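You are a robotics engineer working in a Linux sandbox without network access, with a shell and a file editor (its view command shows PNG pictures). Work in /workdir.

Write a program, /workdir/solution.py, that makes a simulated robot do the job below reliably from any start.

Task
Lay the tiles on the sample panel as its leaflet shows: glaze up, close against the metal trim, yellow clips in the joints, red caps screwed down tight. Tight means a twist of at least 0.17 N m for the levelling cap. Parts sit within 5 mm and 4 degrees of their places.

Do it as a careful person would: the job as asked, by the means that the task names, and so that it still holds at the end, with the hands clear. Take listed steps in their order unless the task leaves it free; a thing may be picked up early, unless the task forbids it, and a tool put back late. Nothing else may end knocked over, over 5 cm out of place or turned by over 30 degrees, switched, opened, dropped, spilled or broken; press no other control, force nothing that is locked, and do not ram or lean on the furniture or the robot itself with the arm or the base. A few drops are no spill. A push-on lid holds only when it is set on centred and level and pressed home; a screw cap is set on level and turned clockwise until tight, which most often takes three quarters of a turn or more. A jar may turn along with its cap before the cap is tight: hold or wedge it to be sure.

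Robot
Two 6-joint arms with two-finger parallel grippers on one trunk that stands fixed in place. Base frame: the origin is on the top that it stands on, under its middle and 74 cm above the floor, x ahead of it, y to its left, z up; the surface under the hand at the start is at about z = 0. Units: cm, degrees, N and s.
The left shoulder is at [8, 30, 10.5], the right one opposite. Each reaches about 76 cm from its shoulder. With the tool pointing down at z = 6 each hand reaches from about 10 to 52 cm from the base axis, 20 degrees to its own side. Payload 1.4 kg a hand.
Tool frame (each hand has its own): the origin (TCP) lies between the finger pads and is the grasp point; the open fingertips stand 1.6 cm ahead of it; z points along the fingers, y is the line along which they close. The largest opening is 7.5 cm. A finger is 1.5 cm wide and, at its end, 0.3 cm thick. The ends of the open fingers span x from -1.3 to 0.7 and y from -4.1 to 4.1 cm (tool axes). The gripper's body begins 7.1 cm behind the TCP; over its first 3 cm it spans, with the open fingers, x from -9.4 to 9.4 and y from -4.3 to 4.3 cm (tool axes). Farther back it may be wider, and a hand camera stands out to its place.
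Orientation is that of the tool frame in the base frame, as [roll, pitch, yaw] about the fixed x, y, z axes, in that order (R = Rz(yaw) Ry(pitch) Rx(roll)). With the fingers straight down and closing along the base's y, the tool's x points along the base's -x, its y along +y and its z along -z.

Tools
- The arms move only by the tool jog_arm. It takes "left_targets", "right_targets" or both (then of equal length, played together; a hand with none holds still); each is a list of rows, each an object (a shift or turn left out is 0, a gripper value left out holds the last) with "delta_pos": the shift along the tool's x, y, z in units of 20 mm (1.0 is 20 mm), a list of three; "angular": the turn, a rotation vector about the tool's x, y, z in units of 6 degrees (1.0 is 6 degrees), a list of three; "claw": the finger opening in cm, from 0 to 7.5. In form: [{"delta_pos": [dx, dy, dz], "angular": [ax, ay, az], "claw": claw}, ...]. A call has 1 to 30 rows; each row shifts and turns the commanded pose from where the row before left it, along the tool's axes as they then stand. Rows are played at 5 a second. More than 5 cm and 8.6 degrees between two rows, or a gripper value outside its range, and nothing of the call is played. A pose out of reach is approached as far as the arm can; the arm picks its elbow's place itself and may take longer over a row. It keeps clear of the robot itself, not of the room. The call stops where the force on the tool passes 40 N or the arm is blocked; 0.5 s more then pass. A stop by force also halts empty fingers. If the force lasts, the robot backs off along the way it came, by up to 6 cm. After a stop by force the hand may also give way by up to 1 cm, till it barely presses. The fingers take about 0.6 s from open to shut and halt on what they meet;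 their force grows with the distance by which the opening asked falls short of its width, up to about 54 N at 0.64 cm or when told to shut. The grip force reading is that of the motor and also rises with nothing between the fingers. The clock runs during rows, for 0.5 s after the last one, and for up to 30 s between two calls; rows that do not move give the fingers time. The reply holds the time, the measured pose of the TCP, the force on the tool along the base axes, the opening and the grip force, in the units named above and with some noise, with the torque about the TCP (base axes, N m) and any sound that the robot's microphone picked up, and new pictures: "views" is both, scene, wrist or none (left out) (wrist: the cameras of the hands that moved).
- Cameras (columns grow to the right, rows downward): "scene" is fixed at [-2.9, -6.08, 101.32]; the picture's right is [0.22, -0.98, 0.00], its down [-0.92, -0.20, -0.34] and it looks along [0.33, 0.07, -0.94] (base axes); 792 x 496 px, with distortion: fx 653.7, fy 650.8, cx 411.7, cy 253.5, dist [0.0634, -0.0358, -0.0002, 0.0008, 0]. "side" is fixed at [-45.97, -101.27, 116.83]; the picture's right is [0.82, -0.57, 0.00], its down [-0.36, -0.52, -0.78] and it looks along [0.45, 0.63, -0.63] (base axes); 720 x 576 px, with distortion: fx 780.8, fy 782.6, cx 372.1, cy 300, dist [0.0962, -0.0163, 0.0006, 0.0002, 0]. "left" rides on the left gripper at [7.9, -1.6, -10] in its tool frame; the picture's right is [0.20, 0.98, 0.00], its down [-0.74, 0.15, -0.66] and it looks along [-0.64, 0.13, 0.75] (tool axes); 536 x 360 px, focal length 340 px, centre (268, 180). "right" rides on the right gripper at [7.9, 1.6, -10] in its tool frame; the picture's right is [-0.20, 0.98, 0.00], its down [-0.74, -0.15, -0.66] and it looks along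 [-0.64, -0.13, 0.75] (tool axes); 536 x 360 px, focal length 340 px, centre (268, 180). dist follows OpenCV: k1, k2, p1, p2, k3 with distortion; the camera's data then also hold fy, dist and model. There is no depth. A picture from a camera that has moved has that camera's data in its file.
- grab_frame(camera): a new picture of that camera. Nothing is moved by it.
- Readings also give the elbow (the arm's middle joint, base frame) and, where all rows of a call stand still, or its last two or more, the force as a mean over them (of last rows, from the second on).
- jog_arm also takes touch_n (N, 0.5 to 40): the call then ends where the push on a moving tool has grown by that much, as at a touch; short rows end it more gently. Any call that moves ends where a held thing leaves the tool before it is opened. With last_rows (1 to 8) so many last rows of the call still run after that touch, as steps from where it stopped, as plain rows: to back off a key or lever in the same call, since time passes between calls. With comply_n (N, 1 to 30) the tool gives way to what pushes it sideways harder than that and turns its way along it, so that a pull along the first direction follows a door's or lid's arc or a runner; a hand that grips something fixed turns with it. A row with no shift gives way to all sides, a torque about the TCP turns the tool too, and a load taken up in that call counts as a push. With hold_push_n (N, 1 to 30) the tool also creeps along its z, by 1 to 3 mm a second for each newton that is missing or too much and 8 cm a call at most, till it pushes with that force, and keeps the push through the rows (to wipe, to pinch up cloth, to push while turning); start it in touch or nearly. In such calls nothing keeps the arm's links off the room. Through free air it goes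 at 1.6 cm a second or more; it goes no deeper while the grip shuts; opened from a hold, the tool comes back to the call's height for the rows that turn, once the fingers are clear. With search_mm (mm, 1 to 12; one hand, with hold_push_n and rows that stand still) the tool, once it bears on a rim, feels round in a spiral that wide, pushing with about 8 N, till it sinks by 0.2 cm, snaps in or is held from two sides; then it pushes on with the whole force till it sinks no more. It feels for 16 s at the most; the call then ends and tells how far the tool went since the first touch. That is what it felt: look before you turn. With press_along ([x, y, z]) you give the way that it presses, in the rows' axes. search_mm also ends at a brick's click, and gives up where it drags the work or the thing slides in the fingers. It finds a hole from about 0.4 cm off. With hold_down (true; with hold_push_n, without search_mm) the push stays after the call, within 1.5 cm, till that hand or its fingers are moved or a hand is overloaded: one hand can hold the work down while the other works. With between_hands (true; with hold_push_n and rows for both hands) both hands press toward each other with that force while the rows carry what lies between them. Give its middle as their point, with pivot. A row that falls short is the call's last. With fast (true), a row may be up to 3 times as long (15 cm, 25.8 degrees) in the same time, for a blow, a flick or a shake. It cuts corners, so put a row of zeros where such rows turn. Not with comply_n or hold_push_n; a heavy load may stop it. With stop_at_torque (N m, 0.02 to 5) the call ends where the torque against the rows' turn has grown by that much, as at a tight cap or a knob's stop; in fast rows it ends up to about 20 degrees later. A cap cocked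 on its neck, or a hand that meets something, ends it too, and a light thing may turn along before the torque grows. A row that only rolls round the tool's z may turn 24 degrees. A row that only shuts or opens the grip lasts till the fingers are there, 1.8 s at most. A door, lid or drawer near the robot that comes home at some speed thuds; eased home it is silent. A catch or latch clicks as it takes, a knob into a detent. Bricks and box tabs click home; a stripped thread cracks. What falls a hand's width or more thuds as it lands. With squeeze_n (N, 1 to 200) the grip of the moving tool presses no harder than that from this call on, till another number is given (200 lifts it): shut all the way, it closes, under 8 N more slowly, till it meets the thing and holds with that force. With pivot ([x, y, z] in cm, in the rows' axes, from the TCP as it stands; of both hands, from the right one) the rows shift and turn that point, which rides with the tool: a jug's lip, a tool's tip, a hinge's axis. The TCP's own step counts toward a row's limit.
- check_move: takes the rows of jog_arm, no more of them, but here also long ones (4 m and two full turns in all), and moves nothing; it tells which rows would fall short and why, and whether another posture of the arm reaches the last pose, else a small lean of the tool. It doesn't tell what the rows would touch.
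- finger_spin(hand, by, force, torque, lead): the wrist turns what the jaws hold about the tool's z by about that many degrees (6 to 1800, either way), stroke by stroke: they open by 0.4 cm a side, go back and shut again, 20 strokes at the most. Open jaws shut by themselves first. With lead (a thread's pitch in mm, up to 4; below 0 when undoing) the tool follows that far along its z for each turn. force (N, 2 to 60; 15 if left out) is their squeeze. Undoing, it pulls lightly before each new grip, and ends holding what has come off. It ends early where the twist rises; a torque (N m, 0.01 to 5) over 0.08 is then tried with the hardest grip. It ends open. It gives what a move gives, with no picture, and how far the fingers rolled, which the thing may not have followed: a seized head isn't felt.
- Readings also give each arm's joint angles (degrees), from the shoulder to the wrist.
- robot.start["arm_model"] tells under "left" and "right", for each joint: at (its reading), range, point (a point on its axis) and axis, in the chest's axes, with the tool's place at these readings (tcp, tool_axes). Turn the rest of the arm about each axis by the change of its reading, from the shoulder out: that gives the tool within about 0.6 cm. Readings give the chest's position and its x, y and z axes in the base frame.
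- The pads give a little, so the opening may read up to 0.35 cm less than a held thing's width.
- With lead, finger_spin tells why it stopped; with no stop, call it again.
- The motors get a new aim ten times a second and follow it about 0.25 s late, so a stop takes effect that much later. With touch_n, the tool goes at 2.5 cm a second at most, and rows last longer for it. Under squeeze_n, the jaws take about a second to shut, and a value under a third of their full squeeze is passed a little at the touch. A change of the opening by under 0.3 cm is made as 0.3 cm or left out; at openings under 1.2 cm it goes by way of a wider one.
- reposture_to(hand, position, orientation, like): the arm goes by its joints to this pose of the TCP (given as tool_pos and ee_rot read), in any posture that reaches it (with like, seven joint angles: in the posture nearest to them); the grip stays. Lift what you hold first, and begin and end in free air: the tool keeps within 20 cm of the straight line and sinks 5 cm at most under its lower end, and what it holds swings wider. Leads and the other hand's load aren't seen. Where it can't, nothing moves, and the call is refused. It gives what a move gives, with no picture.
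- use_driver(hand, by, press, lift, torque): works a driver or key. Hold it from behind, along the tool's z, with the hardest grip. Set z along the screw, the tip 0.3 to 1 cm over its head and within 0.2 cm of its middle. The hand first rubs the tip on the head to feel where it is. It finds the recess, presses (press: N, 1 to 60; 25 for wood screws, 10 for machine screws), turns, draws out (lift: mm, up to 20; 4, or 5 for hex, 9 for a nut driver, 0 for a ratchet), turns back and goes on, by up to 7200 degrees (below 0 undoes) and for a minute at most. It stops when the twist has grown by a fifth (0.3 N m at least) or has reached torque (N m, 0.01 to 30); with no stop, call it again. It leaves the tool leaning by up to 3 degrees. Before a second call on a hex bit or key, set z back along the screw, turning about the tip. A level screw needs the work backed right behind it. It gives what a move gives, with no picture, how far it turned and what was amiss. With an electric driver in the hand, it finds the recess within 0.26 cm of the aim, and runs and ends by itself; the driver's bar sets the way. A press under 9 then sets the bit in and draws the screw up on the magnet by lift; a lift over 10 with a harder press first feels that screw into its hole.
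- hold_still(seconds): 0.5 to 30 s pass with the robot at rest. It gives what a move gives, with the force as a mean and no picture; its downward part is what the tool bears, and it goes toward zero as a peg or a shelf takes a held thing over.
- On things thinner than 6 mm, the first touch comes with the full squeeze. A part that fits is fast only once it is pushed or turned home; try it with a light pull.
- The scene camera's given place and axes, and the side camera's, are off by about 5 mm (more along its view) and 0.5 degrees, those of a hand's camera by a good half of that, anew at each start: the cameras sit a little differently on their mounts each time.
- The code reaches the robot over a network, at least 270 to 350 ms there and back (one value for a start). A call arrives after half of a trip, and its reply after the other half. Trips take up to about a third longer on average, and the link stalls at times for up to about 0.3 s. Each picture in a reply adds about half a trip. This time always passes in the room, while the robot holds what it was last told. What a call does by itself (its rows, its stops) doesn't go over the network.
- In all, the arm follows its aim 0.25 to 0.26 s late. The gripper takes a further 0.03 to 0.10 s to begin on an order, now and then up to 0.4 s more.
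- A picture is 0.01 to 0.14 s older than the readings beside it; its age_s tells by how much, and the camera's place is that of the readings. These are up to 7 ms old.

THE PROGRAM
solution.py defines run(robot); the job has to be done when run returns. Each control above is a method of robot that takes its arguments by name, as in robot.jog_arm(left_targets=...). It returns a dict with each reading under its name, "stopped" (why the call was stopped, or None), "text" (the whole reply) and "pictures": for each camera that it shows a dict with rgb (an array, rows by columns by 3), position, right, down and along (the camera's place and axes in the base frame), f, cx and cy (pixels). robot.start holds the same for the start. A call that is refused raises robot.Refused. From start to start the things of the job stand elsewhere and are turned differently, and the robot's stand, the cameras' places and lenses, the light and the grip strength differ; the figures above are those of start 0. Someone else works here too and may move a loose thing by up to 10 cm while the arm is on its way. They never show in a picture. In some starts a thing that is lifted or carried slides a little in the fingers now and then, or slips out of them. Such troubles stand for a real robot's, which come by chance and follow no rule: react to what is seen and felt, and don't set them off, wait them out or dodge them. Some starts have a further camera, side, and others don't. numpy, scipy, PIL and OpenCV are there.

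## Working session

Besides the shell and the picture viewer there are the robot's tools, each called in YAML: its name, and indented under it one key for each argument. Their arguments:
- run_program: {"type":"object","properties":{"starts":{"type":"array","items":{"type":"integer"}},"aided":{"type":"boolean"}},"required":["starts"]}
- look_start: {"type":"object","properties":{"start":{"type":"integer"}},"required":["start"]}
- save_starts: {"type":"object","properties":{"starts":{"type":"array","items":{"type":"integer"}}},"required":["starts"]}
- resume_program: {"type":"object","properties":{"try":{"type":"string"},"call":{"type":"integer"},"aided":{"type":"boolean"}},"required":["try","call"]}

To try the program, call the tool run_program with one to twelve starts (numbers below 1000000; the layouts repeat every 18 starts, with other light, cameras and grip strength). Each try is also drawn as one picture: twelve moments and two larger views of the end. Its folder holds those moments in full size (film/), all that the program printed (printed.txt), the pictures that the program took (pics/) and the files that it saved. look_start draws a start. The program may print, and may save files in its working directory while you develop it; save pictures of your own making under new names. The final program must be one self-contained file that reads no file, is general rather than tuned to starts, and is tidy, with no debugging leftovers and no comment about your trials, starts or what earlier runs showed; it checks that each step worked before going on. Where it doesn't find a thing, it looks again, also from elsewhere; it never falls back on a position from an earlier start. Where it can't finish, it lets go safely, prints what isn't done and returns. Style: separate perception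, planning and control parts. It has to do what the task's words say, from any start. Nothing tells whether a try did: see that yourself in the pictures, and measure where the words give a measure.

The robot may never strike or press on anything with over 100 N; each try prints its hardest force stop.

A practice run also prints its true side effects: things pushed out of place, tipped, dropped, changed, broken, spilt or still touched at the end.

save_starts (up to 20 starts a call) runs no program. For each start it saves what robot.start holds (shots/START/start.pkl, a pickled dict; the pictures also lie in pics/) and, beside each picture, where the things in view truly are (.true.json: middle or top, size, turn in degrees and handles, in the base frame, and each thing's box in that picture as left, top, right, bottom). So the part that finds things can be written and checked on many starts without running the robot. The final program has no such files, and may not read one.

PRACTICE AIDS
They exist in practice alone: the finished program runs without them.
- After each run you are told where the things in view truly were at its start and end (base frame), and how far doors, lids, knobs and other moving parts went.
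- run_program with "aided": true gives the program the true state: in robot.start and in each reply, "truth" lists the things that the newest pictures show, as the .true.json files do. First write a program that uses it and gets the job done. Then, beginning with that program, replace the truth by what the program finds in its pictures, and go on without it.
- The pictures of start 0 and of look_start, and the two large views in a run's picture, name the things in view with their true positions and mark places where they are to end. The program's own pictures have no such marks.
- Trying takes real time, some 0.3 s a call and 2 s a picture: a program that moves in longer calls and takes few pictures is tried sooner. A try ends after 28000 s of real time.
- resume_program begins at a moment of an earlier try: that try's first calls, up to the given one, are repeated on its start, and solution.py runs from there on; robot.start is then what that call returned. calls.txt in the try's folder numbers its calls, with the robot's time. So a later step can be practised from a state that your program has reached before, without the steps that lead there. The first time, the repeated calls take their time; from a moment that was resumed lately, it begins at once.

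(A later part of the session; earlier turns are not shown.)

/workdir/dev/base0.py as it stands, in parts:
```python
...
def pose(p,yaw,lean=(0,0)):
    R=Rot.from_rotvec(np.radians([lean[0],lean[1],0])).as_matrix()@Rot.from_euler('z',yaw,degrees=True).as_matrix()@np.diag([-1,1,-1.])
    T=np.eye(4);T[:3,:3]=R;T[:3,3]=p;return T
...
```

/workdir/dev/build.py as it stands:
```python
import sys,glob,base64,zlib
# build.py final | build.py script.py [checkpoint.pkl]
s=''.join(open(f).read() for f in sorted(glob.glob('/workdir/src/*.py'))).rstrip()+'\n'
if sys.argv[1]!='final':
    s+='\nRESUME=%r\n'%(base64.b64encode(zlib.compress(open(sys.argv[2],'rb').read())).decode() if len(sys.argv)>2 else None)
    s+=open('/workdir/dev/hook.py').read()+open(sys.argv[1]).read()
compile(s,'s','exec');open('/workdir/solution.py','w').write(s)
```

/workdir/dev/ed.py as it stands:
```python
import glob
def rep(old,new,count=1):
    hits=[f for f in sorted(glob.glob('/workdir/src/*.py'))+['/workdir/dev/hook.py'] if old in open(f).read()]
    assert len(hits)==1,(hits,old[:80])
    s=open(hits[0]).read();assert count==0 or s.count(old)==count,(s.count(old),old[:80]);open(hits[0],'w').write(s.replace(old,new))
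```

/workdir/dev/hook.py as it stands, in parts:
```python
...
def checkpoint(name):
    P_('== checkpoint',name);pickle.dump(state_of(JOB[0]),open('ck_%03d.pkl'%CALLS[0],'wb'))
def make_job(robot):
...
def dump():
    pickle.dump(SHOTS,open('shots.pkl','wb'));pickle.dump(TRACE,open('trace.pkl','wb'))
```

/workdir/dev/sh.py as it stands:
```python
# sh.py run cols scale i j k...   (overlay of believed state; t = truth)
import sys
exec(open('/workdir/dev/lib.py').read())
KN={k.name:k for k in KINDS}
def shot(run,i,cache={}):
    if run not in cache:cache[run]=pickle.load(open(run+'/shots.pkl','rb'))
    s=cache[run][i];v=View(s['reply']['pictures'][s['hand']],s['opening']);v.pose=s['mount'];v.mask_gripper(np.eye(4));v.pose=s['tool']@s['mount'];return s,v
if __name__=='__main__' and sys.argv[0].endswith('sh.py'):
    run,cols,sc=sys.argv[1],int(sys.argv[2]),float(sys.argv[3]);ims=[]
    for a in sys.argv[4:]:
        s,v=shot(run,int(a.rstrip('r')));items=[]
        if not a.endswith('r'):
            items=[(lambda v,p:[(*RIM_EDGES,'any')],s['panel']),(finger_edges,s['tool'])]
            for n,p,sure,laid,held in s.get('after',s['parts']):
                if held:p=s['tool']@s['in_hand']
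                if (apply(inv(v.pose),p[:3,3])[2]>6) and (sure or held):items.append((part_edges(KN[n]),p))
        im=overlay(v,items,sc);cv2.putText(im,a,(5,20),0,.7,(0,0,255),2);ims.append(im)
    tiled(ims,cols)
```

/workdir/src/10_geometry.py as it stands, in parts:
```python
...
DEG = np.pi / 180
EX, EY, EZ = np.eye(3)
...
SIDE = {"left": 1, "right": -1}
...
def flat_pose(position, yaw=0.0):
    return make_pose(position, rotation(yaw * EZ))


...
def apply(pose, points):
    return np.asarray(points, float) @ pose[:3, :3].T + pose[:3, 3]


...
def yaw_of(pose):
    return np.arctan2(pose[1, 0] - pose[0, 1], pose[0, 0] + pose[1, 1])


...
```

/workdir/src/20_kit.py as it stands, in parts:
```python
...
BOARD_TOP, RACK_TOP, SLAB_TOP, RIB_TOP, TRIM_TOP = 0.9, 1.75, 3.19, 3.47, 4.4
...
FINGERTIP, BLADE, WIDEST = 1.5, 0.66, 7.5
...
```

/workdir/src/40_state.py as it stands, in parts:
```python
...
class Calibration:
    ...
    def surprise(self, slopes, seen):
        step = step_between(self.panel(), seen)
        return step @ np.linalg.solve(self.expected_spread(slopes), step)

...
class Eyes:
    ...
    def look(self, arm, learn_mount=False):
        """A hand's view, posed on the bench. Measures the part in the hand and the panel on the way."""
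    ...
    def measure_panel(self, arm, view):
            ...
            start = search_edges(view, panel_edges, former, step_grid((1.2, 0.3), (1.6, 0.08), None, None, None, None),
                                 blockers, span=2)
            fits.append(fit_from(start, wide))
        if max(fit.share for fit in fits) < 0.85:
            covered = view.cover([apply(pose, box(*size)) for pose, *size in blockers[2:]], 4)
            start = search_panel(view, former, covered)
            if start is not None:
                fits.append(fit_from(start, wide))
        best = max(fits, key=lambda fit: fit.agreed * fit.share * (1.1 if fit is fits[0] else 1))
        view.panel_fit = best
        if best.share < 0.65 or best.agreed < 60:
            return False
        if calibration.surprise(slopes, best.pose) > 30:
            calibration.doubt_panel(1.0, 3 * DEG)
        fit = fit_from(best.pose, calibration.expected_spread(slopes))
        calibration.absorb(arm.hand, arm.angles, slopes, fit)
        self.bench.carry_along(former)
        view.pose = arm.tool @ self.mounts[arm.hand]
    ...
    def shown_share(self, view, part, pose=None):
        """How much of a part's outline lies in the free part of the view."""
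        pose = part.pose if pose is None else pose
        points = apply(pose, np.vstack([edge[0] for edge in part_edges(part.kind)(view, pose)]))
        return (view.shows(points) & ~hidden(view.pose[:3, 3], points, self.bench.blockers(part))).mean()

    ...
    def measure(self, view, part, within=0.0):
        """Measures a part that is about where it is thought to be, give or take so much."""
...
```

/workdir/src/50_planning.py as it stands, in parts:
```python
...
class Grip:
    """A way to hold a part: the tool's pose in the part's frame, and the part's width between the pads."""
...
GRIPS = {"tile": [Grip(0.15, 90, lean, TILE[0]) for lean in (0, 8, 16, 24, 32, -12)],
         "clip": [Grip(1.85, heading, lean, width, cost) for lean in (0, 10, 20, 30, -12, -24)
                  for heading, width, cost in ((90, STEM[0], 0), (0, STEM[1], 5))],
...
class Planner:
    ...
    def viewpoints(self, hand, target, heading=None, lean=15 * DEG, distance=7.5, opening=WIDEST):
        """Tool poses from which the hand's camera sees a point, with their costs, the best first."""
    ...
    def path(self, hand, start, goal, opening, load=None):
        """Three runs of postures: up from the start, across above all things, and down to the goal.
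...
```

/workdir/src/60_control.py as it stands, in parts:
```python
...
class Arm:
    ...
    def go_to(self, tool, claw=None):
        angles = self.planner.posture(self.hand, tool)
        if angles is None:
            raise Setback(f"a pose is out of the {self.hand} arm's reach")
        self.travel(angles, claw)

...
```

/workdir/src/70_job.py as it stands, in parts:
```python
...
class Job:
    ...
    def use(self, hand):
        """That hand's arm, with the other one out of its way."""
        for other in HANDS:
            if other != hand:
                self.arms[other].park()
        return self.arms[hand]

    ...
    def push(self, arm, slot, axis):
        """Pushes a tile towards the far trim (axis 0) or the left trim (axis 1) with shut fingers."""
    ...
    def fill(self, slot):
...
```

View /workdir/dev/m.png

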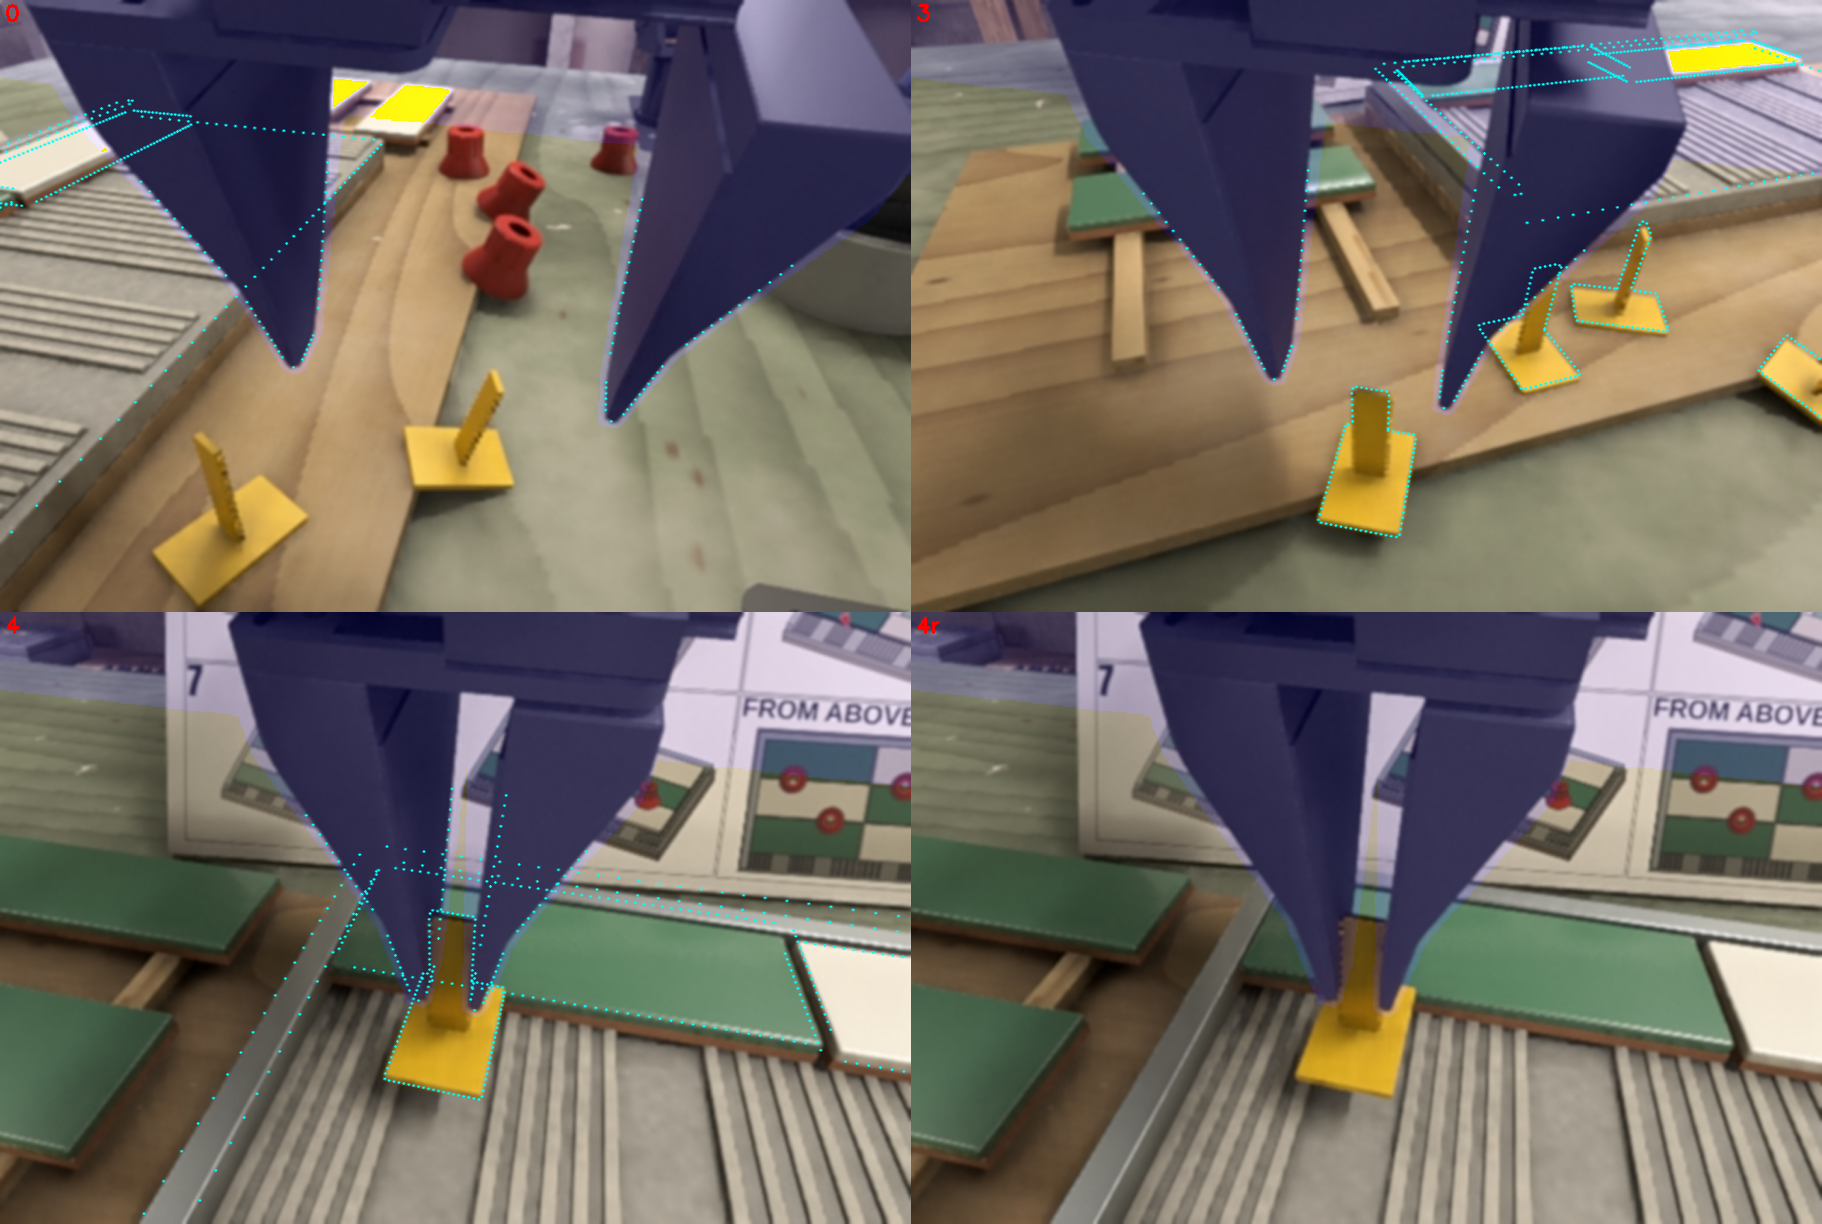

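```bash
cd /workdir && python - <<'E'
import sys;sys.path.insert(0,'dev')
from ed import rep
rep("""        best = max(fits, key=lambda fit: fit.agreed * fit.share * (1.1 if fit is fits[0] else 1))
""","""        best = max(fits, key=lambda fit: 1.5 * fit.agreed - 0.5 * fit.looked - 2 * min(calibration.surprise(slopes, fit.pose), 35))
""")
rep("Grip(1.85, heading, lean, width, cost)","Grip(2.0, heading, lean, width, cost)")
E
cat > dev/x1.py <<'E'
def survey(job,arm,target,heads,dist=7.5):
    for hd,ln in heads:
        o=job.planner.viewpoints(arm.hand,apply(job.bench.panel,target),hd*DEG,ln*DEG,dist)
        if o:arm.go_to(o[0][1],claw=WIDEST);yield job.eyes.look(arm)
def flatten(job):
    for s in job.slots[:2]:s.part.pose=flat_pose(np.r_[s.part.pose[:2,3],RIB_TOP],yaw_of(s.part.pose))
def run(robot):
    job=make_job(robot)
    try:
        flatten(job)
        for h,s in (('right',job.slots[1]),('left',job.slots[0])):
            arm=job.use(h);s.pose[0,3]+=.35;job.push(arm,s,0);s.pose[0,3]-=.35;s.part.pose[:3,3]=apply(job.bench.panel,s.pose[:3,3]+.1*EX)
        for h,tg in (('left',((-4,-5,4),(-4,-15,4))),('right',((-4,-24,4),))):
          arm=job.use(h)
          for tgt in tg:
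            for v in survey(job,arm,tgt,[(SIDE[h]*a,b) for a,b in ((0,15),(70,15),(-80,15),(-130,0),(-30,30))]):
              for s in job.slots[:2]:
                if job.eyes.shown_share(v,s.part)>.3:job.eyes.measure(v,s.part,.45);flatten(job)
        checkpoint('surveyed')
        for slot in job.slots[:4]:
            if slot.part is None:job.fill(slot);checkpoint(str(slot))
        arm=job.use('left')
        for tgt in ((-5,-5,4),(-5,-19,4)):
          for v in survey(job,arm,tgt,((0,15),(70,15),(-80,15))):
            for s in job.slots[2:4]:
                if job.eyes.shown_share(v,s.part)>.4:job.eyes.measure(v,s.part,.45)
    except Exception:traceback.print_exc(file=sys.stdout)
    dump()
E
python dev/build.py dev/x1.py runs/008_start0/ck_060.pkl
```

```text
(no output)
```

resume_program:
  try: "008_start0"
  call: 60
  aided: true

```text
start 0: the program ran to its end; ended at 322 s after 91 calls; force stops 0; side effects: none; picture: runs/011_start0/film.png
truly, at the start (base frame, cm): tile sample panel middle [38.5, 9.5, 2.7], turned -90.0 degrees; green brick tile middle [46.0, 37.0, 2.2], turned -90.0 degrees; white brick tile middle [46.0, -18.0, 2.2], turned -90.0 degrees; white brick tile middle [37.8, -18.0, 2.2], turned -90.0 degrees; green brick tile middle [37.8, 37.0, 2.2], turned -90.0 degrees; green brick tile middle [29.6, 37.0, 2.2], turned -90.0 degrees; white brick tile middle [29.6, -18.0, 2.2], turned -90.0 degrees; levelling clip middle [19.6, 35.0, 2.9], turned 61.0 degrees; levelling clip middle [23.0, 27.5, 2.9], turned -90.0 degrees; levelling clip middle [24.2, 22.5, 2.9], turned -28.0 degrees; levelling clip middle [17.9, 17.9, 2.5], turned 113.0 degrees; levelling cap middle [18.3, 5.3, 2.1], turned -112.0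 degrees; levelling cap middle [18.7, -2.3, 2.2], turned -138.0 degrees; levelling cap middle [23.0, -8.5, 2.4], turned -90.0 degrees; levelling cap middle [11.9, -15.2, 1.5], turned 164.0 degrees; tile sample kit board middle [34.5, 9.5, 0.9], turned -90.0 degrees
truly, at the end (base frame, cm): tile sample panel middle [38.9, 9.3, 2.7], turned -89.0 degrees; green brick tile middle [46.0, 37.0, 2.2], turned -90.0 degrees; white brick tile middle [45.0, 1.8, 3.9], turned -89.0 degrees; white brick tile middle [37.8, -18.0, 2.2], turned -90.0 degrees; green brick tile middle [37.8, 37.0, 2.2], turned -90.0 degrees; green brick tile middle [44.8, 17.1, 3.9], turned 91.0 degrees; white brick tile middle [29.6, -18.0, 2.2], turned -90.0 degrees; levelling clip middle [40.7, 4.7, 5.1], turned -88.0 degrees; levelling clip middle [23.0, 27.5, 2.9], turned -90.0 degrees; levelling clip middle [40.4, 19.9, 5.1], turned -89.0 degrees; levelling clip middle [17.9, 17.9, 2.5], turned 113.0 degrees; levelling cap middle [18.3, 5.3, 2.1], turned -112.0 degrees; levelling cap middle [18.7, -2.3, 2.2], turned -138.0 degrees; levelling cap middle [23.0, -8.5, 2.4], turned -90.0 degrees; levelling cap middle [11.9, -15.2, 1.5], turned 164.0 degrees; tile sample kit board middle [34.5, 9.5, 0.9], turned -90.0 degrees
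truly, parts that move: brown mailer right inner wall turns from 90 (shut) to 0 (open) degrees: 0 at the start, 0 to 0 on the way, 0 at the end
 look#21 l panel 279/310  corr [ 0.08 -0.02 -0.02  0.11  0.01 -0.05] | held 68/71 d [ 0.05  0.01  0.03  0.75 -3.93  0.56] est-true [0.16 0.26 0.16] true [-7.8 -4.7  5.2] yaw -90 tilt 0
[128 280]   advance short 1.34 lag [ 2.44 -0.26 -0.15 -0.65 -5.24 -0.06] F [-3.3, 0.3, 2.5]
[128 280]   relax lag [ 2.44 -0.26 -0.15 -0.65 -5.24 -0.06] F [-3.3, 0.3, 2.5] load at [-6.85 -4.46  3.49]
[132 285] look#22 l panel 298/310  corr [ 0.28  0.05 -0.05 -0.13  0.01  0.15]
[132 285]   measure clip True 67/76 d [ 0.18  0.02 -0.07 -0.21 -6.31  0.13] est-true [0.04 0.21 0.38] true [-6.9 -4.7  5.1] yaw -90 tilt 0 ERR [-1.6   0.11  0.29] 0.4 0.3
[132 285] == checkpoint clip of row 1, left
[134 292] look#23 l
[134 292]   measure clip True 85/88 d [-0.03  0.04  0.01  0.01 -0.03  0.62] est-true [-0.07  0.06  0.01] true [-27.6  10.2   2.9] yaw 61 tilt 0 
[140 305] look#24 l panel 260/291  corr [ 0.06  0.09 -0.1   0.32  0.03  0.15] | held 66/70 d [ 0.    0.02 -0.24  0.18 -1.95  0.03] est-true [0.12 0.13 0.26] true [ -7.9 -19.7   7. ] yaw -89 tilt 2
[142 308] look#25 l panel 250/280  corr [ 0.15  0.05 -0.03 -0.06 -0.02  0.08] | held 60/72 d [ 0.09 -0.    0.03  0.87 -7.75  0.42] est-true [0.12 0.48 0.19] true [ -8.  -20.    5.4] yaw -90 tilt 1
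[147 314] look#26 l panel 242/262  corr [ 0.06 -0.06 -0.02  0.03 -0.03 -0.22] | held 64/70 d [-0.14  0.01  0.08 -0.4   6.39  0.04] est-true [0.15 0.14 0.2 ] true [ -7.9 -20.3   5.2] yaw -90 tilt 8
[149 319]   advance short 0.92 lag [ 1.95 -0.19 -0.33 -0.35 -2.96 -1.39] F [-19.2, 12.0, 3.7]
[149 319]   relax lag [ 1.95 -0.19 -0.33 -0.35 -2.96 -1.39] F [-19.2, 12.0, 3.7] load at [ -6.34 -19.98   3.32]
Traceback (most recent call last):
  File "solution.py", line 1980, in run
    if slot.part is None:job.fill(slot);checkpoint(str(slot))
                         ~~~~~~~~^^^^^^
  File "solution.py", line 1873, in fill
    self.lay_clip(arm, slot)
    ~~~~~~~~~~~~~^^^^^^^^^^^
  File "solution.py", line 1859, in lay_clip
    arm.glide(shifted(arm.tool, 3.2 * EZ), speed=0.8)
    ~~~~~~~~~^^^^^^^^^^^^^^^^^^^^^^^^^^^^^^^^^^^^^^^^
  File "solution.py", line 1590, in glide
    commands = self.straight(tools, speed)
  File "solution.py", line 1585, in straight
    commands += paced([commands[-1], self.command_for(tool)], speed)
                                     ~~~~~~~~~~~~~~~~^^^^^^
  File "solution.py", line 1579, in command_for
    raise Setback(f"a pose is out of the {self.hand} arm's reach")
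<run_path>.Setback: a pose is out of the left arm's reach
```

```bash
cd /workdir; cat $(ls -d runs/* | tail -1)/printed.txt | cut -c1-200
```

```text
[64 136]   advance short 0.06 lag [ 0.51 -0.12 -0.3   0.33 -0.49  0.09] F [-1.5, -1.6, 0.3]
[72 157]   advance short 0.21 lag [ 1.46 -0.06 -0.03 -0.48 -2.94  0.78] F [-4.5, -0.4, 0.1]
[75 164] look#0 l panel 124/124  corr [ 0.11  0.06  0.03 -0.34 -0.21 -0.12]
[75 164]   measure green tile True 111/112 d [-0.04  0.12  0.07 -0.01 -0.58 -0.08] est-true [0.06 0.12 0.06] true [-2.6 -7.6  3.9] yaw 90 tilt 0 ERR [0.06 0.12 0.07] -0.0 0.6
[75 164]   measure white tile True 35/38 d [-0.09 -0.33 -0.01 -0.06  0.2  -0.2 ] est-true [ 0.01 -0.32 -0.01] true [ -2.6 -22.9   3.9] yaw -90 tilt 0 ERR [ 0.01 -0.32 -0.01] -0.4 0.2
[77 168] look#1 l panel 232/241  corr [-0.08  0.08  0.   -0.28  0.1  -0.1 ]
[77 168]   measure green tile True 73/86 d [-0.02 -0.07  0.21 -0.58  0.17 -0.42] est-true [0.04 0.06 0.2 ] true [-2.6 -7.6  3.9] yaw 90 tilt 0 ERR [0.04 0.05 0.21] -0.4 0.6
[79 173] look#2 l panel 226/322  corr [ 0.04 -0.44 -0.15  0.32  0.03  0.19]
[79 173]   measure green tile True 53/84 d [ 0.22 -0.02  0.02 -0.64  0.02  1.36] est-true [0.26 0.03 0.02] true [-2.6 -7.6  3.9] yaw 90 tilt 0 ERR [0.26 0.03 0.02] 0.9 0.6
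[79 173]   measure white tile True 69/70 d [ 0.35  0.39  0.   -0.18  0.03  0.53] est-true [ 0.36  0.07 -0.  ] true [ -2.6 -22.9   3.9] yaw -90 tilt 0 ERR [0.36 0.07 0.  ] 0.2 0.2
[81 177] look#3 l panel 235/286  corr [ 0.09  0.18  0.07  0.31  0.29 -0.04]
[81 177]   measure green tile True 60/67 d [-0.04  0.06  0.   -0.03  0.01 -0.94] est-true [ 0.22  0.09 -0.  ] true [-2.6 -7.6  3.9] yaw 90 tilt 0 ERR [0.22 0.09 0.  ] -0.0 0.0
[83 182] look#4 l panel 151/202  corr [ 0.21 -0.08 -0.   -0.2  -0.6  -0.09]
[83 182]   measure green tile True 107/108 d [-0.48  0.08  0.29 -0.06  0.06  0.39] est-true [-0.26  0.17  0.28] true [-2.6 -7.6  3.9] yaw 90 tilt 0 ERR [-0.26  0.17  0.29] 0.4 0.1
[83 182]   measure white tile True 87/87 d [-0.24 -0.09  0.05 -0.44  0.34 -0.31] est-true [ 0.12 -0.02  0.05] true [ -2.6 -22.9   3.9] yaw -90 tilt 0 ERR [ 0.12 -0.03  0.05] -0.1 0.6
[85 185] look#5 l panel 224/239  corr [ 0.08  0.27 -0.09  0.03  0.27 -0.07]
[85 185]   measure green tile True 103/109 d [ 0.31 -0.13  0.06  0.5  -0.53 -0.  ] est-true [0.05 0.03 0.06] true [-2.6 -7.6  3.9] yaw 90 tilt 0 ERR [0.06 0.03 0.06] 0.4 0.7
[85 185]   measure white tile True 92/92 d [-0.08  0.04 -0.01  0.    0.31  0.11] est-true [ 0.04  0.01 -0.02] true [ -2.6 -22.9   3.9] yaw -90 tilt 0 ERR [ 0.04  0.01 -0.01] -0.0 0.3
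[87 188] look#6 l panel 255/276  corr [-0.02  0.03 -0.02 -0.05  0.02 -0.02]
[87 188]   measure green tile True 69/93 d [ 0.08  0.16  0.02 -0.08 -0.33 -0.64] est-true [0.13 0.19 0.02] true [-2.6 -7.6  3.9] yaw 90 tilt 0 ERR [0.14 0.19 0.02] -0.3 0.3
[87 188]   measure white tile True 60/60 d [ 0.02  0.01 -0.01 -0.04  0.08  0.03] est-true [ 0.06  0.02 -0.01] true [ -2.6 -22.9   3.9] yaw -90 tilt 0 ERR [ 0.06  0.02 -0.01] -0.0 0.1
[89 194] look#7 l panel 249/285  corr [ 0.03 -0.34 -0.18  0.18 -0.04  0.32]
[89 194]   measure green tile True 50/59 d [-0.02  0.02  0.1  -0.02 -0.6   0.82] est-true [0.11 0.21 0.09] true [-2.6 -7.6  3.9] yaw 90 tilt 0 ERR [0.12 0.21 0.1 ] 0.6 0.6
[89 194]   measure white tile True 72/77 d [ 0.3  -0.34 -0.02  0.59 -0.02  0.37] est-true [ 0.36 -0.33 -0.02] true [ -2.6 -22.9   3.9] yaw -90 tilt 0 ERR [ 0.36 -0.32 -0.02] 0.4 0.6
[91 197] look#8 l panel 288/324  corr [ 0.13  0.21 -0.03  0.41  0.31 -0.02]
[91 197]   measure green tile True 36/37 d [ 0.14 -0.19  0.   -0.01  0.02 -0.63] est-true [ 0.25  0.02 -0.  ] true [-2.6 -7.6  3.9] yaw 90 tilt 0 ERR [0.25 0.02 0.  ] -0.1 0.0
[91 197]   measure white tile True 52/59 d [-0.25  0.3  -0.28 -0.02 -0.   -0.3 ] est-true [ 0.11 -0.02 -0.29] true [ -2.6 -22.9   3.9] yaw -90 tilt 0 ERR [ 0.11 -0.02 -0.28] 0.1 0.0
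[93 203] look#9 l panel 180/211  corr [ 0.11 -0.14  0.14 -0.14 -0.13 -0.27]
[93 203]   measure green tile True 94/94 d [-0.21  0.08  0.08  0.77 -1.35  1.35] est-true [0.03 0.09 0.07] true [-2.6 -7.6  3.9] yaw 90 tilt 0 ERR [0.04 0.1  0.08] 1.3 1.6
[93 203]   measure white tile True 95/98 d [ 0.01 -0.29 -0.03  0.39  0.25  0.78] est-true [ 0.12 -0.31 -0.04] true [ -2.6 -22.9   3.9] yaw -90 tilt 0 ERR [ 0.12 -0.31 -0.03] 0.8 0.5
[96 214] look#10 r panel 190/213  corr [ 0.08  0.1   0.01  0.08 -0.01 -0.07]
[96 214]   measure green tile True 48/63 d [ 0.07  0.09  0.05  0.33 -2.   -0.88] est-true [0.1  0.18 0.04] true [-2.6 -7.6  3.9] yaw 90 tilt 0 ERR [0.12 0.19 0.05] 0.4 2.0
[96 214]   measure white tile True 108/108 d [-0.07  0.3   0.01  0.09  0.28 -0.84] est-true [ 0.05 -0.01  0.  ] true [ -2.6 -22.9   3.9] yaw -90 tilt 0 ERR [ 0.05 -0.01  0.01] 0.0 0.3
[98 217] look#11 r panel 166/226  corr [ 0.11 -0.02 -0.05  0.02 -0.11  0.17]
[98 217]   measure white tile True 74/74 d [ 0.15  0.03  0.02 -0.18 -0.02 -0.09] est-true [0.2  0.02 0.01] true [ -2.6 -22.9   3.9] yaw -90 tilt 0 ERR [0.2  0.02 0.02] -0.1 0.2
[100 222] look#12 r panel 174/218  corr [-0.1   0.26  0.1   0.05  0.12  0.34]
[100 222]   measure green tile True 48/67 d [ 0.11  0.28 -0.   -0.01  0.05 -1.37] est-true [ 0.23  0.46 -0.01] true [-2.6 -7.6  3.9] yaw 90 tilt 0 ERR [ 0.23  0.46 -0.  ] -1.0 0.0
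[100 222]   measure white tile True 119/119 d [-0.09  0.1  -0.05  0.15  0.52  0.34] est-true [ 0.11  0.12 -0.05] true [ -2.6 -22.9   3.9] yaw -90 tilt 0 ERR [ 0.1   0.12 -0.05] 0.2 0.5
[102 225] look#13 r panel 252/308  corr [ 0.04  0.08  0.04 -0.06 -0.08  0.03]
[102 225]   measure green tile True 105/120 d [-0.15 -0.98  0.17  0.5  -0.24  1.22] est-true [ 0.08 -0.52  0.17] true [-2.6 -7.6  3.9] yaw 90 tilt 0 ERR [ 0.08 -0.51  0.17] 0.3 0.6
[102 225]   measure white tile True 92/104 d [-0.04 -0.   -0.05  0.04  0.19  0.01] est-true [ 0.06  0.12 -0.05] true [ -2.6 -22.9   3.9] yaw -90 tilt 0 ERR [ 0.06  0.12 -0.05] 0.3 0.2
[104 229] look#14 r panel 191/207  corr [ 0.11 -0.04  0.04  0.08  0.06 -0.18]
[104 229]   measure green tile True 75/82 d [-0.02  0.34  0.08  0.27 -1.71  0.33] est-true [ 0.05 -0.18  0.07] true [-2.6 -7.6  3.9] yaw 90 tilt 0 ERR [ 0.06 -0.18  0.08] 0.6 1.7
[104 229]   measure white tile True 107/109 d [ 0.   -0.05  0.   -0.04  0.03 -0.15] est-true [ 0.06  0.08 -0.  ] true [ -2.6 -22.9   3.9] yaw -90 tilt 0 ERR [0.06 0.08 0.  ] 0.1 0.1
[104 229] == checkpoint surveyed
[107 241] look#15 l panel 89/113  corr [ 0.09  0.03 -0.14 -0.07  0.1   0.06]
[107 241]   detect clip [24.63 22.94  0.9 ] tilt 0 est-true [ 0.21 -0.02  0.  ] true [-23.   -2.3   2.9] yaw -28 tilt 0
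[107 241]   detect clip [18.86 17.98  0.3 ] tilt 16 est-true [ 0.16 -0.34 -0.28] true [-29.3  -6.9   2.5] yaw 113 tilt 16
[109 245] look#16 l panel 77/77  corr [ 0.14 -0.    0.17 -0.26 -0.   -0.15]
[109 245]   detect clip [23.53 27.93  0.89] tilt 0 est-true [ 0.33 -0.03 -0.01] true [-24.2   2.7   2.9] yaw -90 tilt 0
[109 245]   detect clip [18.93 18.07  0.46] tilt 16 est-true [ 0.23 -0.26 -0.12] true [-29.3  -6.9   2.5] yaw 113 tilt 16
[109 245]   detect clip [24.61 22.98  0.96] tilt 2 est-true [0.15 0.05 0.06] true [-23.   -2.3   2.9] yaw -28 tilt 0
[111 250] look#17 l
[111 250]   detect clip [19.7  35.47  0.9 ] tilt 1 est-true [-0.04  0.02 -0.  ] true [-27.6  10.2   2.9] yaw 61 tilt 0
[113 256] look#18 l panel 114/124  corr [ 0.11  0.05 -0.    0.09  0.07  0.16]
[113 256]   measure clip True 66/90 d [-0.01  0.04 -0.05  1.24  1.    1.03] est-true [0.18 0.05 0.01] true [-23.   -2.3   2.9] yaw -28 tilt 0 
[119 267] look#19 l panel 278/303  corr [-0.1  -0.05  0.02  0.13 -0.01 -0.14] | held 62/70 d [ 0.01  0.02 -0.33  0.51 -1.7   0.31] est-true [0.11 0.13 0.19] true [-8.1 -4.6  7.2] yaw -90 tilt 1
[121 270] look#20 l panel 288/316  corr [ 0.17  0.11 -0.01 -0.06  0.06  0.2 ] | held 59/70 d [ 0.05 -0.01 -0.03  0.25  1.24 -0.08] est-true [0.12 0.13 0.25] true [-7.9 -4.7  5.5] yaw -90 tilt 1
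[126 275] look#21 l panel 279/310  corr [ 0.08 -0.02 -0.02  0.11  0.01 -0.05] | held 68/71 d [ 0.05  0.01  0.03  0.75 -3.93  0.56] est-true [0.16 0.26 0.16] true [-7.8 -4.7  5.2] yaw -90 tilt 0
[128 280]   advance short 1.34 lag [ 2.44 -0.26 -0.15 -0.65 -5.24 -0.06] F [-3.3, 0.3, 2.5]
[128 280]   relax lag [ 2.44 -0.26 -0.15 -0.65 -5.24 -0.06] F [-3.3, 0.3, 2.5] load at [-6.85 -4.46  3.49]
[132 285] look#22 l panel 298/310  corr [ 0.28  0.05 -0.05 -0.13  0.01  0.15]
[132 285]   measure clip True 67/76 d [ 0.18  0.02 -0.07 -0.21 -6.31  0.13] est-true [0.04 0.21 0.38] true [-6.9 -4.7  5.1] yaw -90 tilt 0 ERR [-1.6   0.11  0.29] 0.4 0.3
[132 285] == checkpoint clip of row 1, left
[134 292] look#23 l
[134 292]   measure clip True 85/88 d [-0.03  0.04  0.01  0.01 -0.03  0.62] est-true [-0.07  0.06  0.01] true [-27.6  10.2   2.9] yaw 61 tilt 0 
[140 305] look#24 l panel 260/291  corr [ 0.06  0.09 -0.1   0.32  0.03  0.15] | held 66/70 d [ 0.    0.02 -0.24  0.18 -1.95  0.03] est-true [0.12 0.13 0.26] true [ -7.9 -19.7   7. ] yaw -89 tilt 2
[142 308] look#25 l panel 250/280  corr [ 0.15  0.05 -0.03 -0.06 -0.02  0.08] | held 60/72 d [ 0.09 -0.    0.03  0.87 -7.75  0.42] est-true [0.12 0.48 0.19] true [ -8.  -20.    5.4] yaw -90 tilt 1
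[147 314] look#26 l panel 242/262  corr [ 0.06 -0.06 -0.02  0.03 -0.03 -0.22] | held 64/70 d [-0.14  0.01  0.08 -0.4   6.39  0.04] est-true [0.15 0.14 0.2 ] true [ -7.9 -20.3   5.2] yaw -90 tilt 8
[149 319]   advance short 0.92 lag [ 1.95 -0.19 -0.33 -0.35 -2.96 -1.39] F [-19.2, 12.0, 3.7]
[149 319]   relax lag [ 1.95 -0.19 -0.33 -0.35 -2.96 -1.39] F [-19.2, 12.0, 3.7] load at [ -6.34 -19.98   3.32]
Traceback (most recent call last):
  File "solution.py", line 1980, in run
    if slot.part is None:job.fill(slot);checkpoint(str(slot))
                         ~~~~~~~~^^^^^^
  File "solution.py", line 1873, in fill
    self.lay_clip(arm, slot)
    ~~~~~~~~~~~~~^^^^^^^^^^^
  File "solution.py", line 1859, in lay_clip
    arm.glide(shifted(arm.tool, 3.2 * EZ), speed=0.8)
    ~~~~~~~~~^^^^^^^^^^^^^^^^^^^^^^^^^^^^^^^^^^^^^^^^
  File "solution.py", line 1590, in glide
    commands = self.straight(tools, speed)
  File "solution.py", line 1585, in straight
    commands += paced([commands[-1], self.command_for(tool)], speed)
                                     ~~~~~~~~~~~~~~~~^^^^^^
  File "solution.py", line 1579, in command_for
    raise Setback(f"a pose is out of the {self.hand} arm's reach")
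<run_path>.Setback: a pose is out of the left arm's reach
```

```bash
cd /workdir && python dev/tr.py runs/011_start0 120 152 1 | grep -v "^    \[\]" | cut -c1-230; python dev/sh.py runs/011_start0 2 1.7 20 21r 22r 25 26r 18
```

```text
120 jog_ar l 5   t 269.6 [39.11, 19.86, 6.81] [179.5, 0.4, 91.5] lag [ 0.1  -0.04 -0.25] [0.3 0.  0.4] F [-0.1, 0.9, 0.7] T [0.01, -0.01, 0.0] w 0.14 54.3 
121 grab_frame {'camera': 'left'}
122 jog_ar l 1   t 271.2 [39.09, 19.99, 6.44] [179.4, 0.7, 92.0] lag [ 0.09 -0.19  0.12] [-0.4 -0.4  0.1] F [-1.9, 0.5, -0.2] T [-0.01, -0.05, 0.0] w 0.14 54.3 
123 jog_ar l 1   t 272.3 [39.09, 19.83, 6.58] [179.0, 1.0, 91.8] lag [ 0.2  -0.12  0.28] [-0.7 -0.4  0.2] F [-1.2, 1.3, -0.9] T [-0.01, -0.06, -0.02] w 0.14 53.8 
124 jog_ar l 1   t 273.3 [39.2, 19.93, 6.74] [179.0, 1.5, 91.9] lag [ 0.2  -0.19  0.3 ] [-0.6 -0.4  0.2] F [-0.8, -0.1, 0.1] T [0.01, -0.01, 0.0] w 0.14 53.4 
125 jog_ar l 5   t 275.1 [39.28, 19.88, 6.48] [178.8, 1.6, 91.9] lag [ 0.11 -0.13 -0.14] [-0.5 -0.2  0.2] F [0.0, -0.6, 1.2] T [-0.02, 0.01, -0.02] w 0.14 53.9 
126 grab_frame {'camera': 'left'}
127 jog_ar l 9   t 278.4 [40.31, 19.81, 6.52] [-178.4, -1.9, 92.7] lag [ 1.75 -0.26 -0.16] [-0.  -3.8  0. ] F [-3.8, 0.2, 0.7] T [-0.06, 0.05, -0.02] w 0.14 54.0 
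128 jog_ar l 4   t 280.0 [40.43, 19.82, 6.52] [-177.0, -2.6, 92.7] lag [ 2.44 -0.26 -0.15] [-0.6 -5.2 -0.1] F [-3.3, 0.3, 2.5] T [-0.02, 0.11, -0.01] w 0.14 54.2 
129 jog_ar l 4   t 281.6 [40.27, 19.77, 6.57] [-176.7, -2.7, 92.6] lag [ 0.16  0.05 -0.05] [-0.1 -0.3  0.1] F [1.6, -0.5, 0.7] T [-0.01, 0.01, 0.01] w 0.14 53.9 
130 jog_ar l 1  1.8 t 282.9 [40.23, 19.79, 6.56] [-176.6, -2.7, 92.6] lag [ 0.2   0.03 -0.04] [-0.1 -0.4  0.1] F [-1.3, 0.3, 0.0] T [0.01, 0.0, -0.01] w 1.84 0.1 
131 jog_ar l 6   t 285.1 [40.12, 19.7, 9.36] [-176.2, -2.9, 92.4] lag [0.11 0.09 0.4 ] [-0.2 -0.4  0.2] F [0.1, 0.7, -0.5] T [-0.02, -0.03, -0.03] w 1.84 0.1 
132 grab_frame {'camera': 'left'}
133 jog_ar l 24  3.0 t 292.3 [19.82, 35.7, 8.06] [-179.5, 0.0, -118.0] lag [ 0.02 -0.07 -0.11] [-0.2 -0.4  0.3] F [0.4, 0.5, -0.3] T [0.0, -0.02, 0.01] w 3.04 0.2 
134 grab_frame {'camera': 'left'}
135 jog_ar l 5   t 294.7 [19.74, 35.7, 5.76] [-178.9, 0.1, -117.1] lag [-0.02 -0.17 -0.18] [-0.1 -0.1  0.2] F [0.5, 0.1, 0.6] T [0.0, 0.02, -0.01] w 3.04 0.0 
136 jog_ar l 4   t 296.3 [19.6, 35.5, 4.4] [-178.9, 0.2, -117.0] lag [ 0.05 -0.12 -0.15] [-0.1  0.1  0.2] F [-0.2, -0.4, -0.4] T [-0.02, -0.01, -0.01] w 3.04 0.0 
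137 jog_ar l 1  0.0 t 297.5 [19.59, 35.5, 4.41] [-178.8, 0.2, -117.0] lag [ 0.06 -0.12 -0.16] [-0.1  0.2  0.2] F [0.1, -0.3, 3.2] T [0.03, 0.0, 0.0] w 0.14 54.2 
138 jog_ar l 4   t 299.1 [19.61, 35.5, 5.64] [-178.9, 0.0, -116.9] lag [ 0.05 -0.11  0.11] [0.1 0.  0.1] F [-0.7, -0.1, 1.1] T [-0.01, 0.0, 0.02] w 0.14 53.8 
139 jog_ar l 26   t 305.3 [38.89, 4.65, 8.61] [179.2, 2.3, 92.2] lag [ 0.01 -0.16 -0.33] [ 0.1  0.1 -0.5] F [-0.3, 0.2, 0.0] T [-0.03, -0.03, 0.02] w 0.14 54.0 
140 grab_frame {'camera': 'left'}
141 jog_ar l 5   t 307.8 [38.76, 4.3, 6.97] [-179.9, 0.8, 91.4] lag [ 0.12 -0.17 -0.24] [ 0.3  0.1 -0.2] F [-0.9, -0.5, -0.3] T [0.03, 0.01, 0.03] w 0.14 53.4 
142 grab_frame {'camera': 'left'}
143 jog_ar l 3   t 309.9 [38.78, 3.87, 6.81] [179.0, -7.5, 91.7] lag [ 0.06 -0.25 -0.12] [-0.   0.2  0.2] F [-1.0, 1.7, -0.3] T [-0.01, -0.01, -0.04] w 0.14 53.6 
144 jog_ar l 1   t 311.0 [38.79, 3.88, 6.89] [179.2, -7.6, 92.1] lag [ 0.13 -0.3  -0.08] [-0.4  0.   0.2] F [-0.7, 1.2, 0.6] T [0.01, -0.04, -0.03] w 0.14 54.2 
145 jog_ar l 1   t 312.0 [38.81, 3.9, 6.91] [179.2, -7.6, 92.3] lag [ 0.19 -0.36 -0.05] [-0.8 -0.   0.1] F [-0.7, 2.3, -1.5] T [-0.02, 0.02, 0.03] w 0.14 54.5 
146 jog_ar l 5   t 313.9 [38.9, 3.96, 6.76] [179.1, -7.4, 92.5] lag [ 0.11 -0.42 -0.59] [-0.6  0.1 -0.1] F [0.5, -0.3, 2.3] T [0.02, -0.01, 0.02] w 0.14 53.6 
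147 grab_frame {'camera': 'left'}
148 jog_ar l 10   t 317.3 [40.25, 4.39, 6.79] [-177.7, -1.4, 92.7] lag [ 1.61 -0.33 -0.37] [-0.9 -2.7 -0.3] F [-2.3, 0.5, 1.4] T [-0.02, 0.04, -0.01] w 0.14 54.0 
149 jog_ar l 4   t 319.1 [40.71, 4.26, 6.76] [-177.5, -0.9, 93.8] lag [ 1.95 -0.19 -0.33] [-0.3 -3.  -1.4] F [-19.2, 12.0, 3.7] T [-0.17, -0.11, -0.08] w 0.14 54.2 
150 jog_ar l 4   t 320.7 [40.52, 4.26, 6.84] [-177.2, -0.8, 94.0] lag [ 0.19  0.   -0.08] [ 0.1 -0.3 -0.2] F [-0.1, -0.9, 0.4] T [-0.02, 0.0, 0.03] w 0.14 54.3 
151 jog_ar l 1  1.8 t 321.9 [40.53, 4.27, 6.84] [-177.2, -0.8, 94.1] lag [ 0.18 -0.01 -0.08] [ 0.1 -0.3 -0.3] F [0.2, 0.2, -0.2] T [0.02, 0.02, 0.01] w 1.84 0.1 
```

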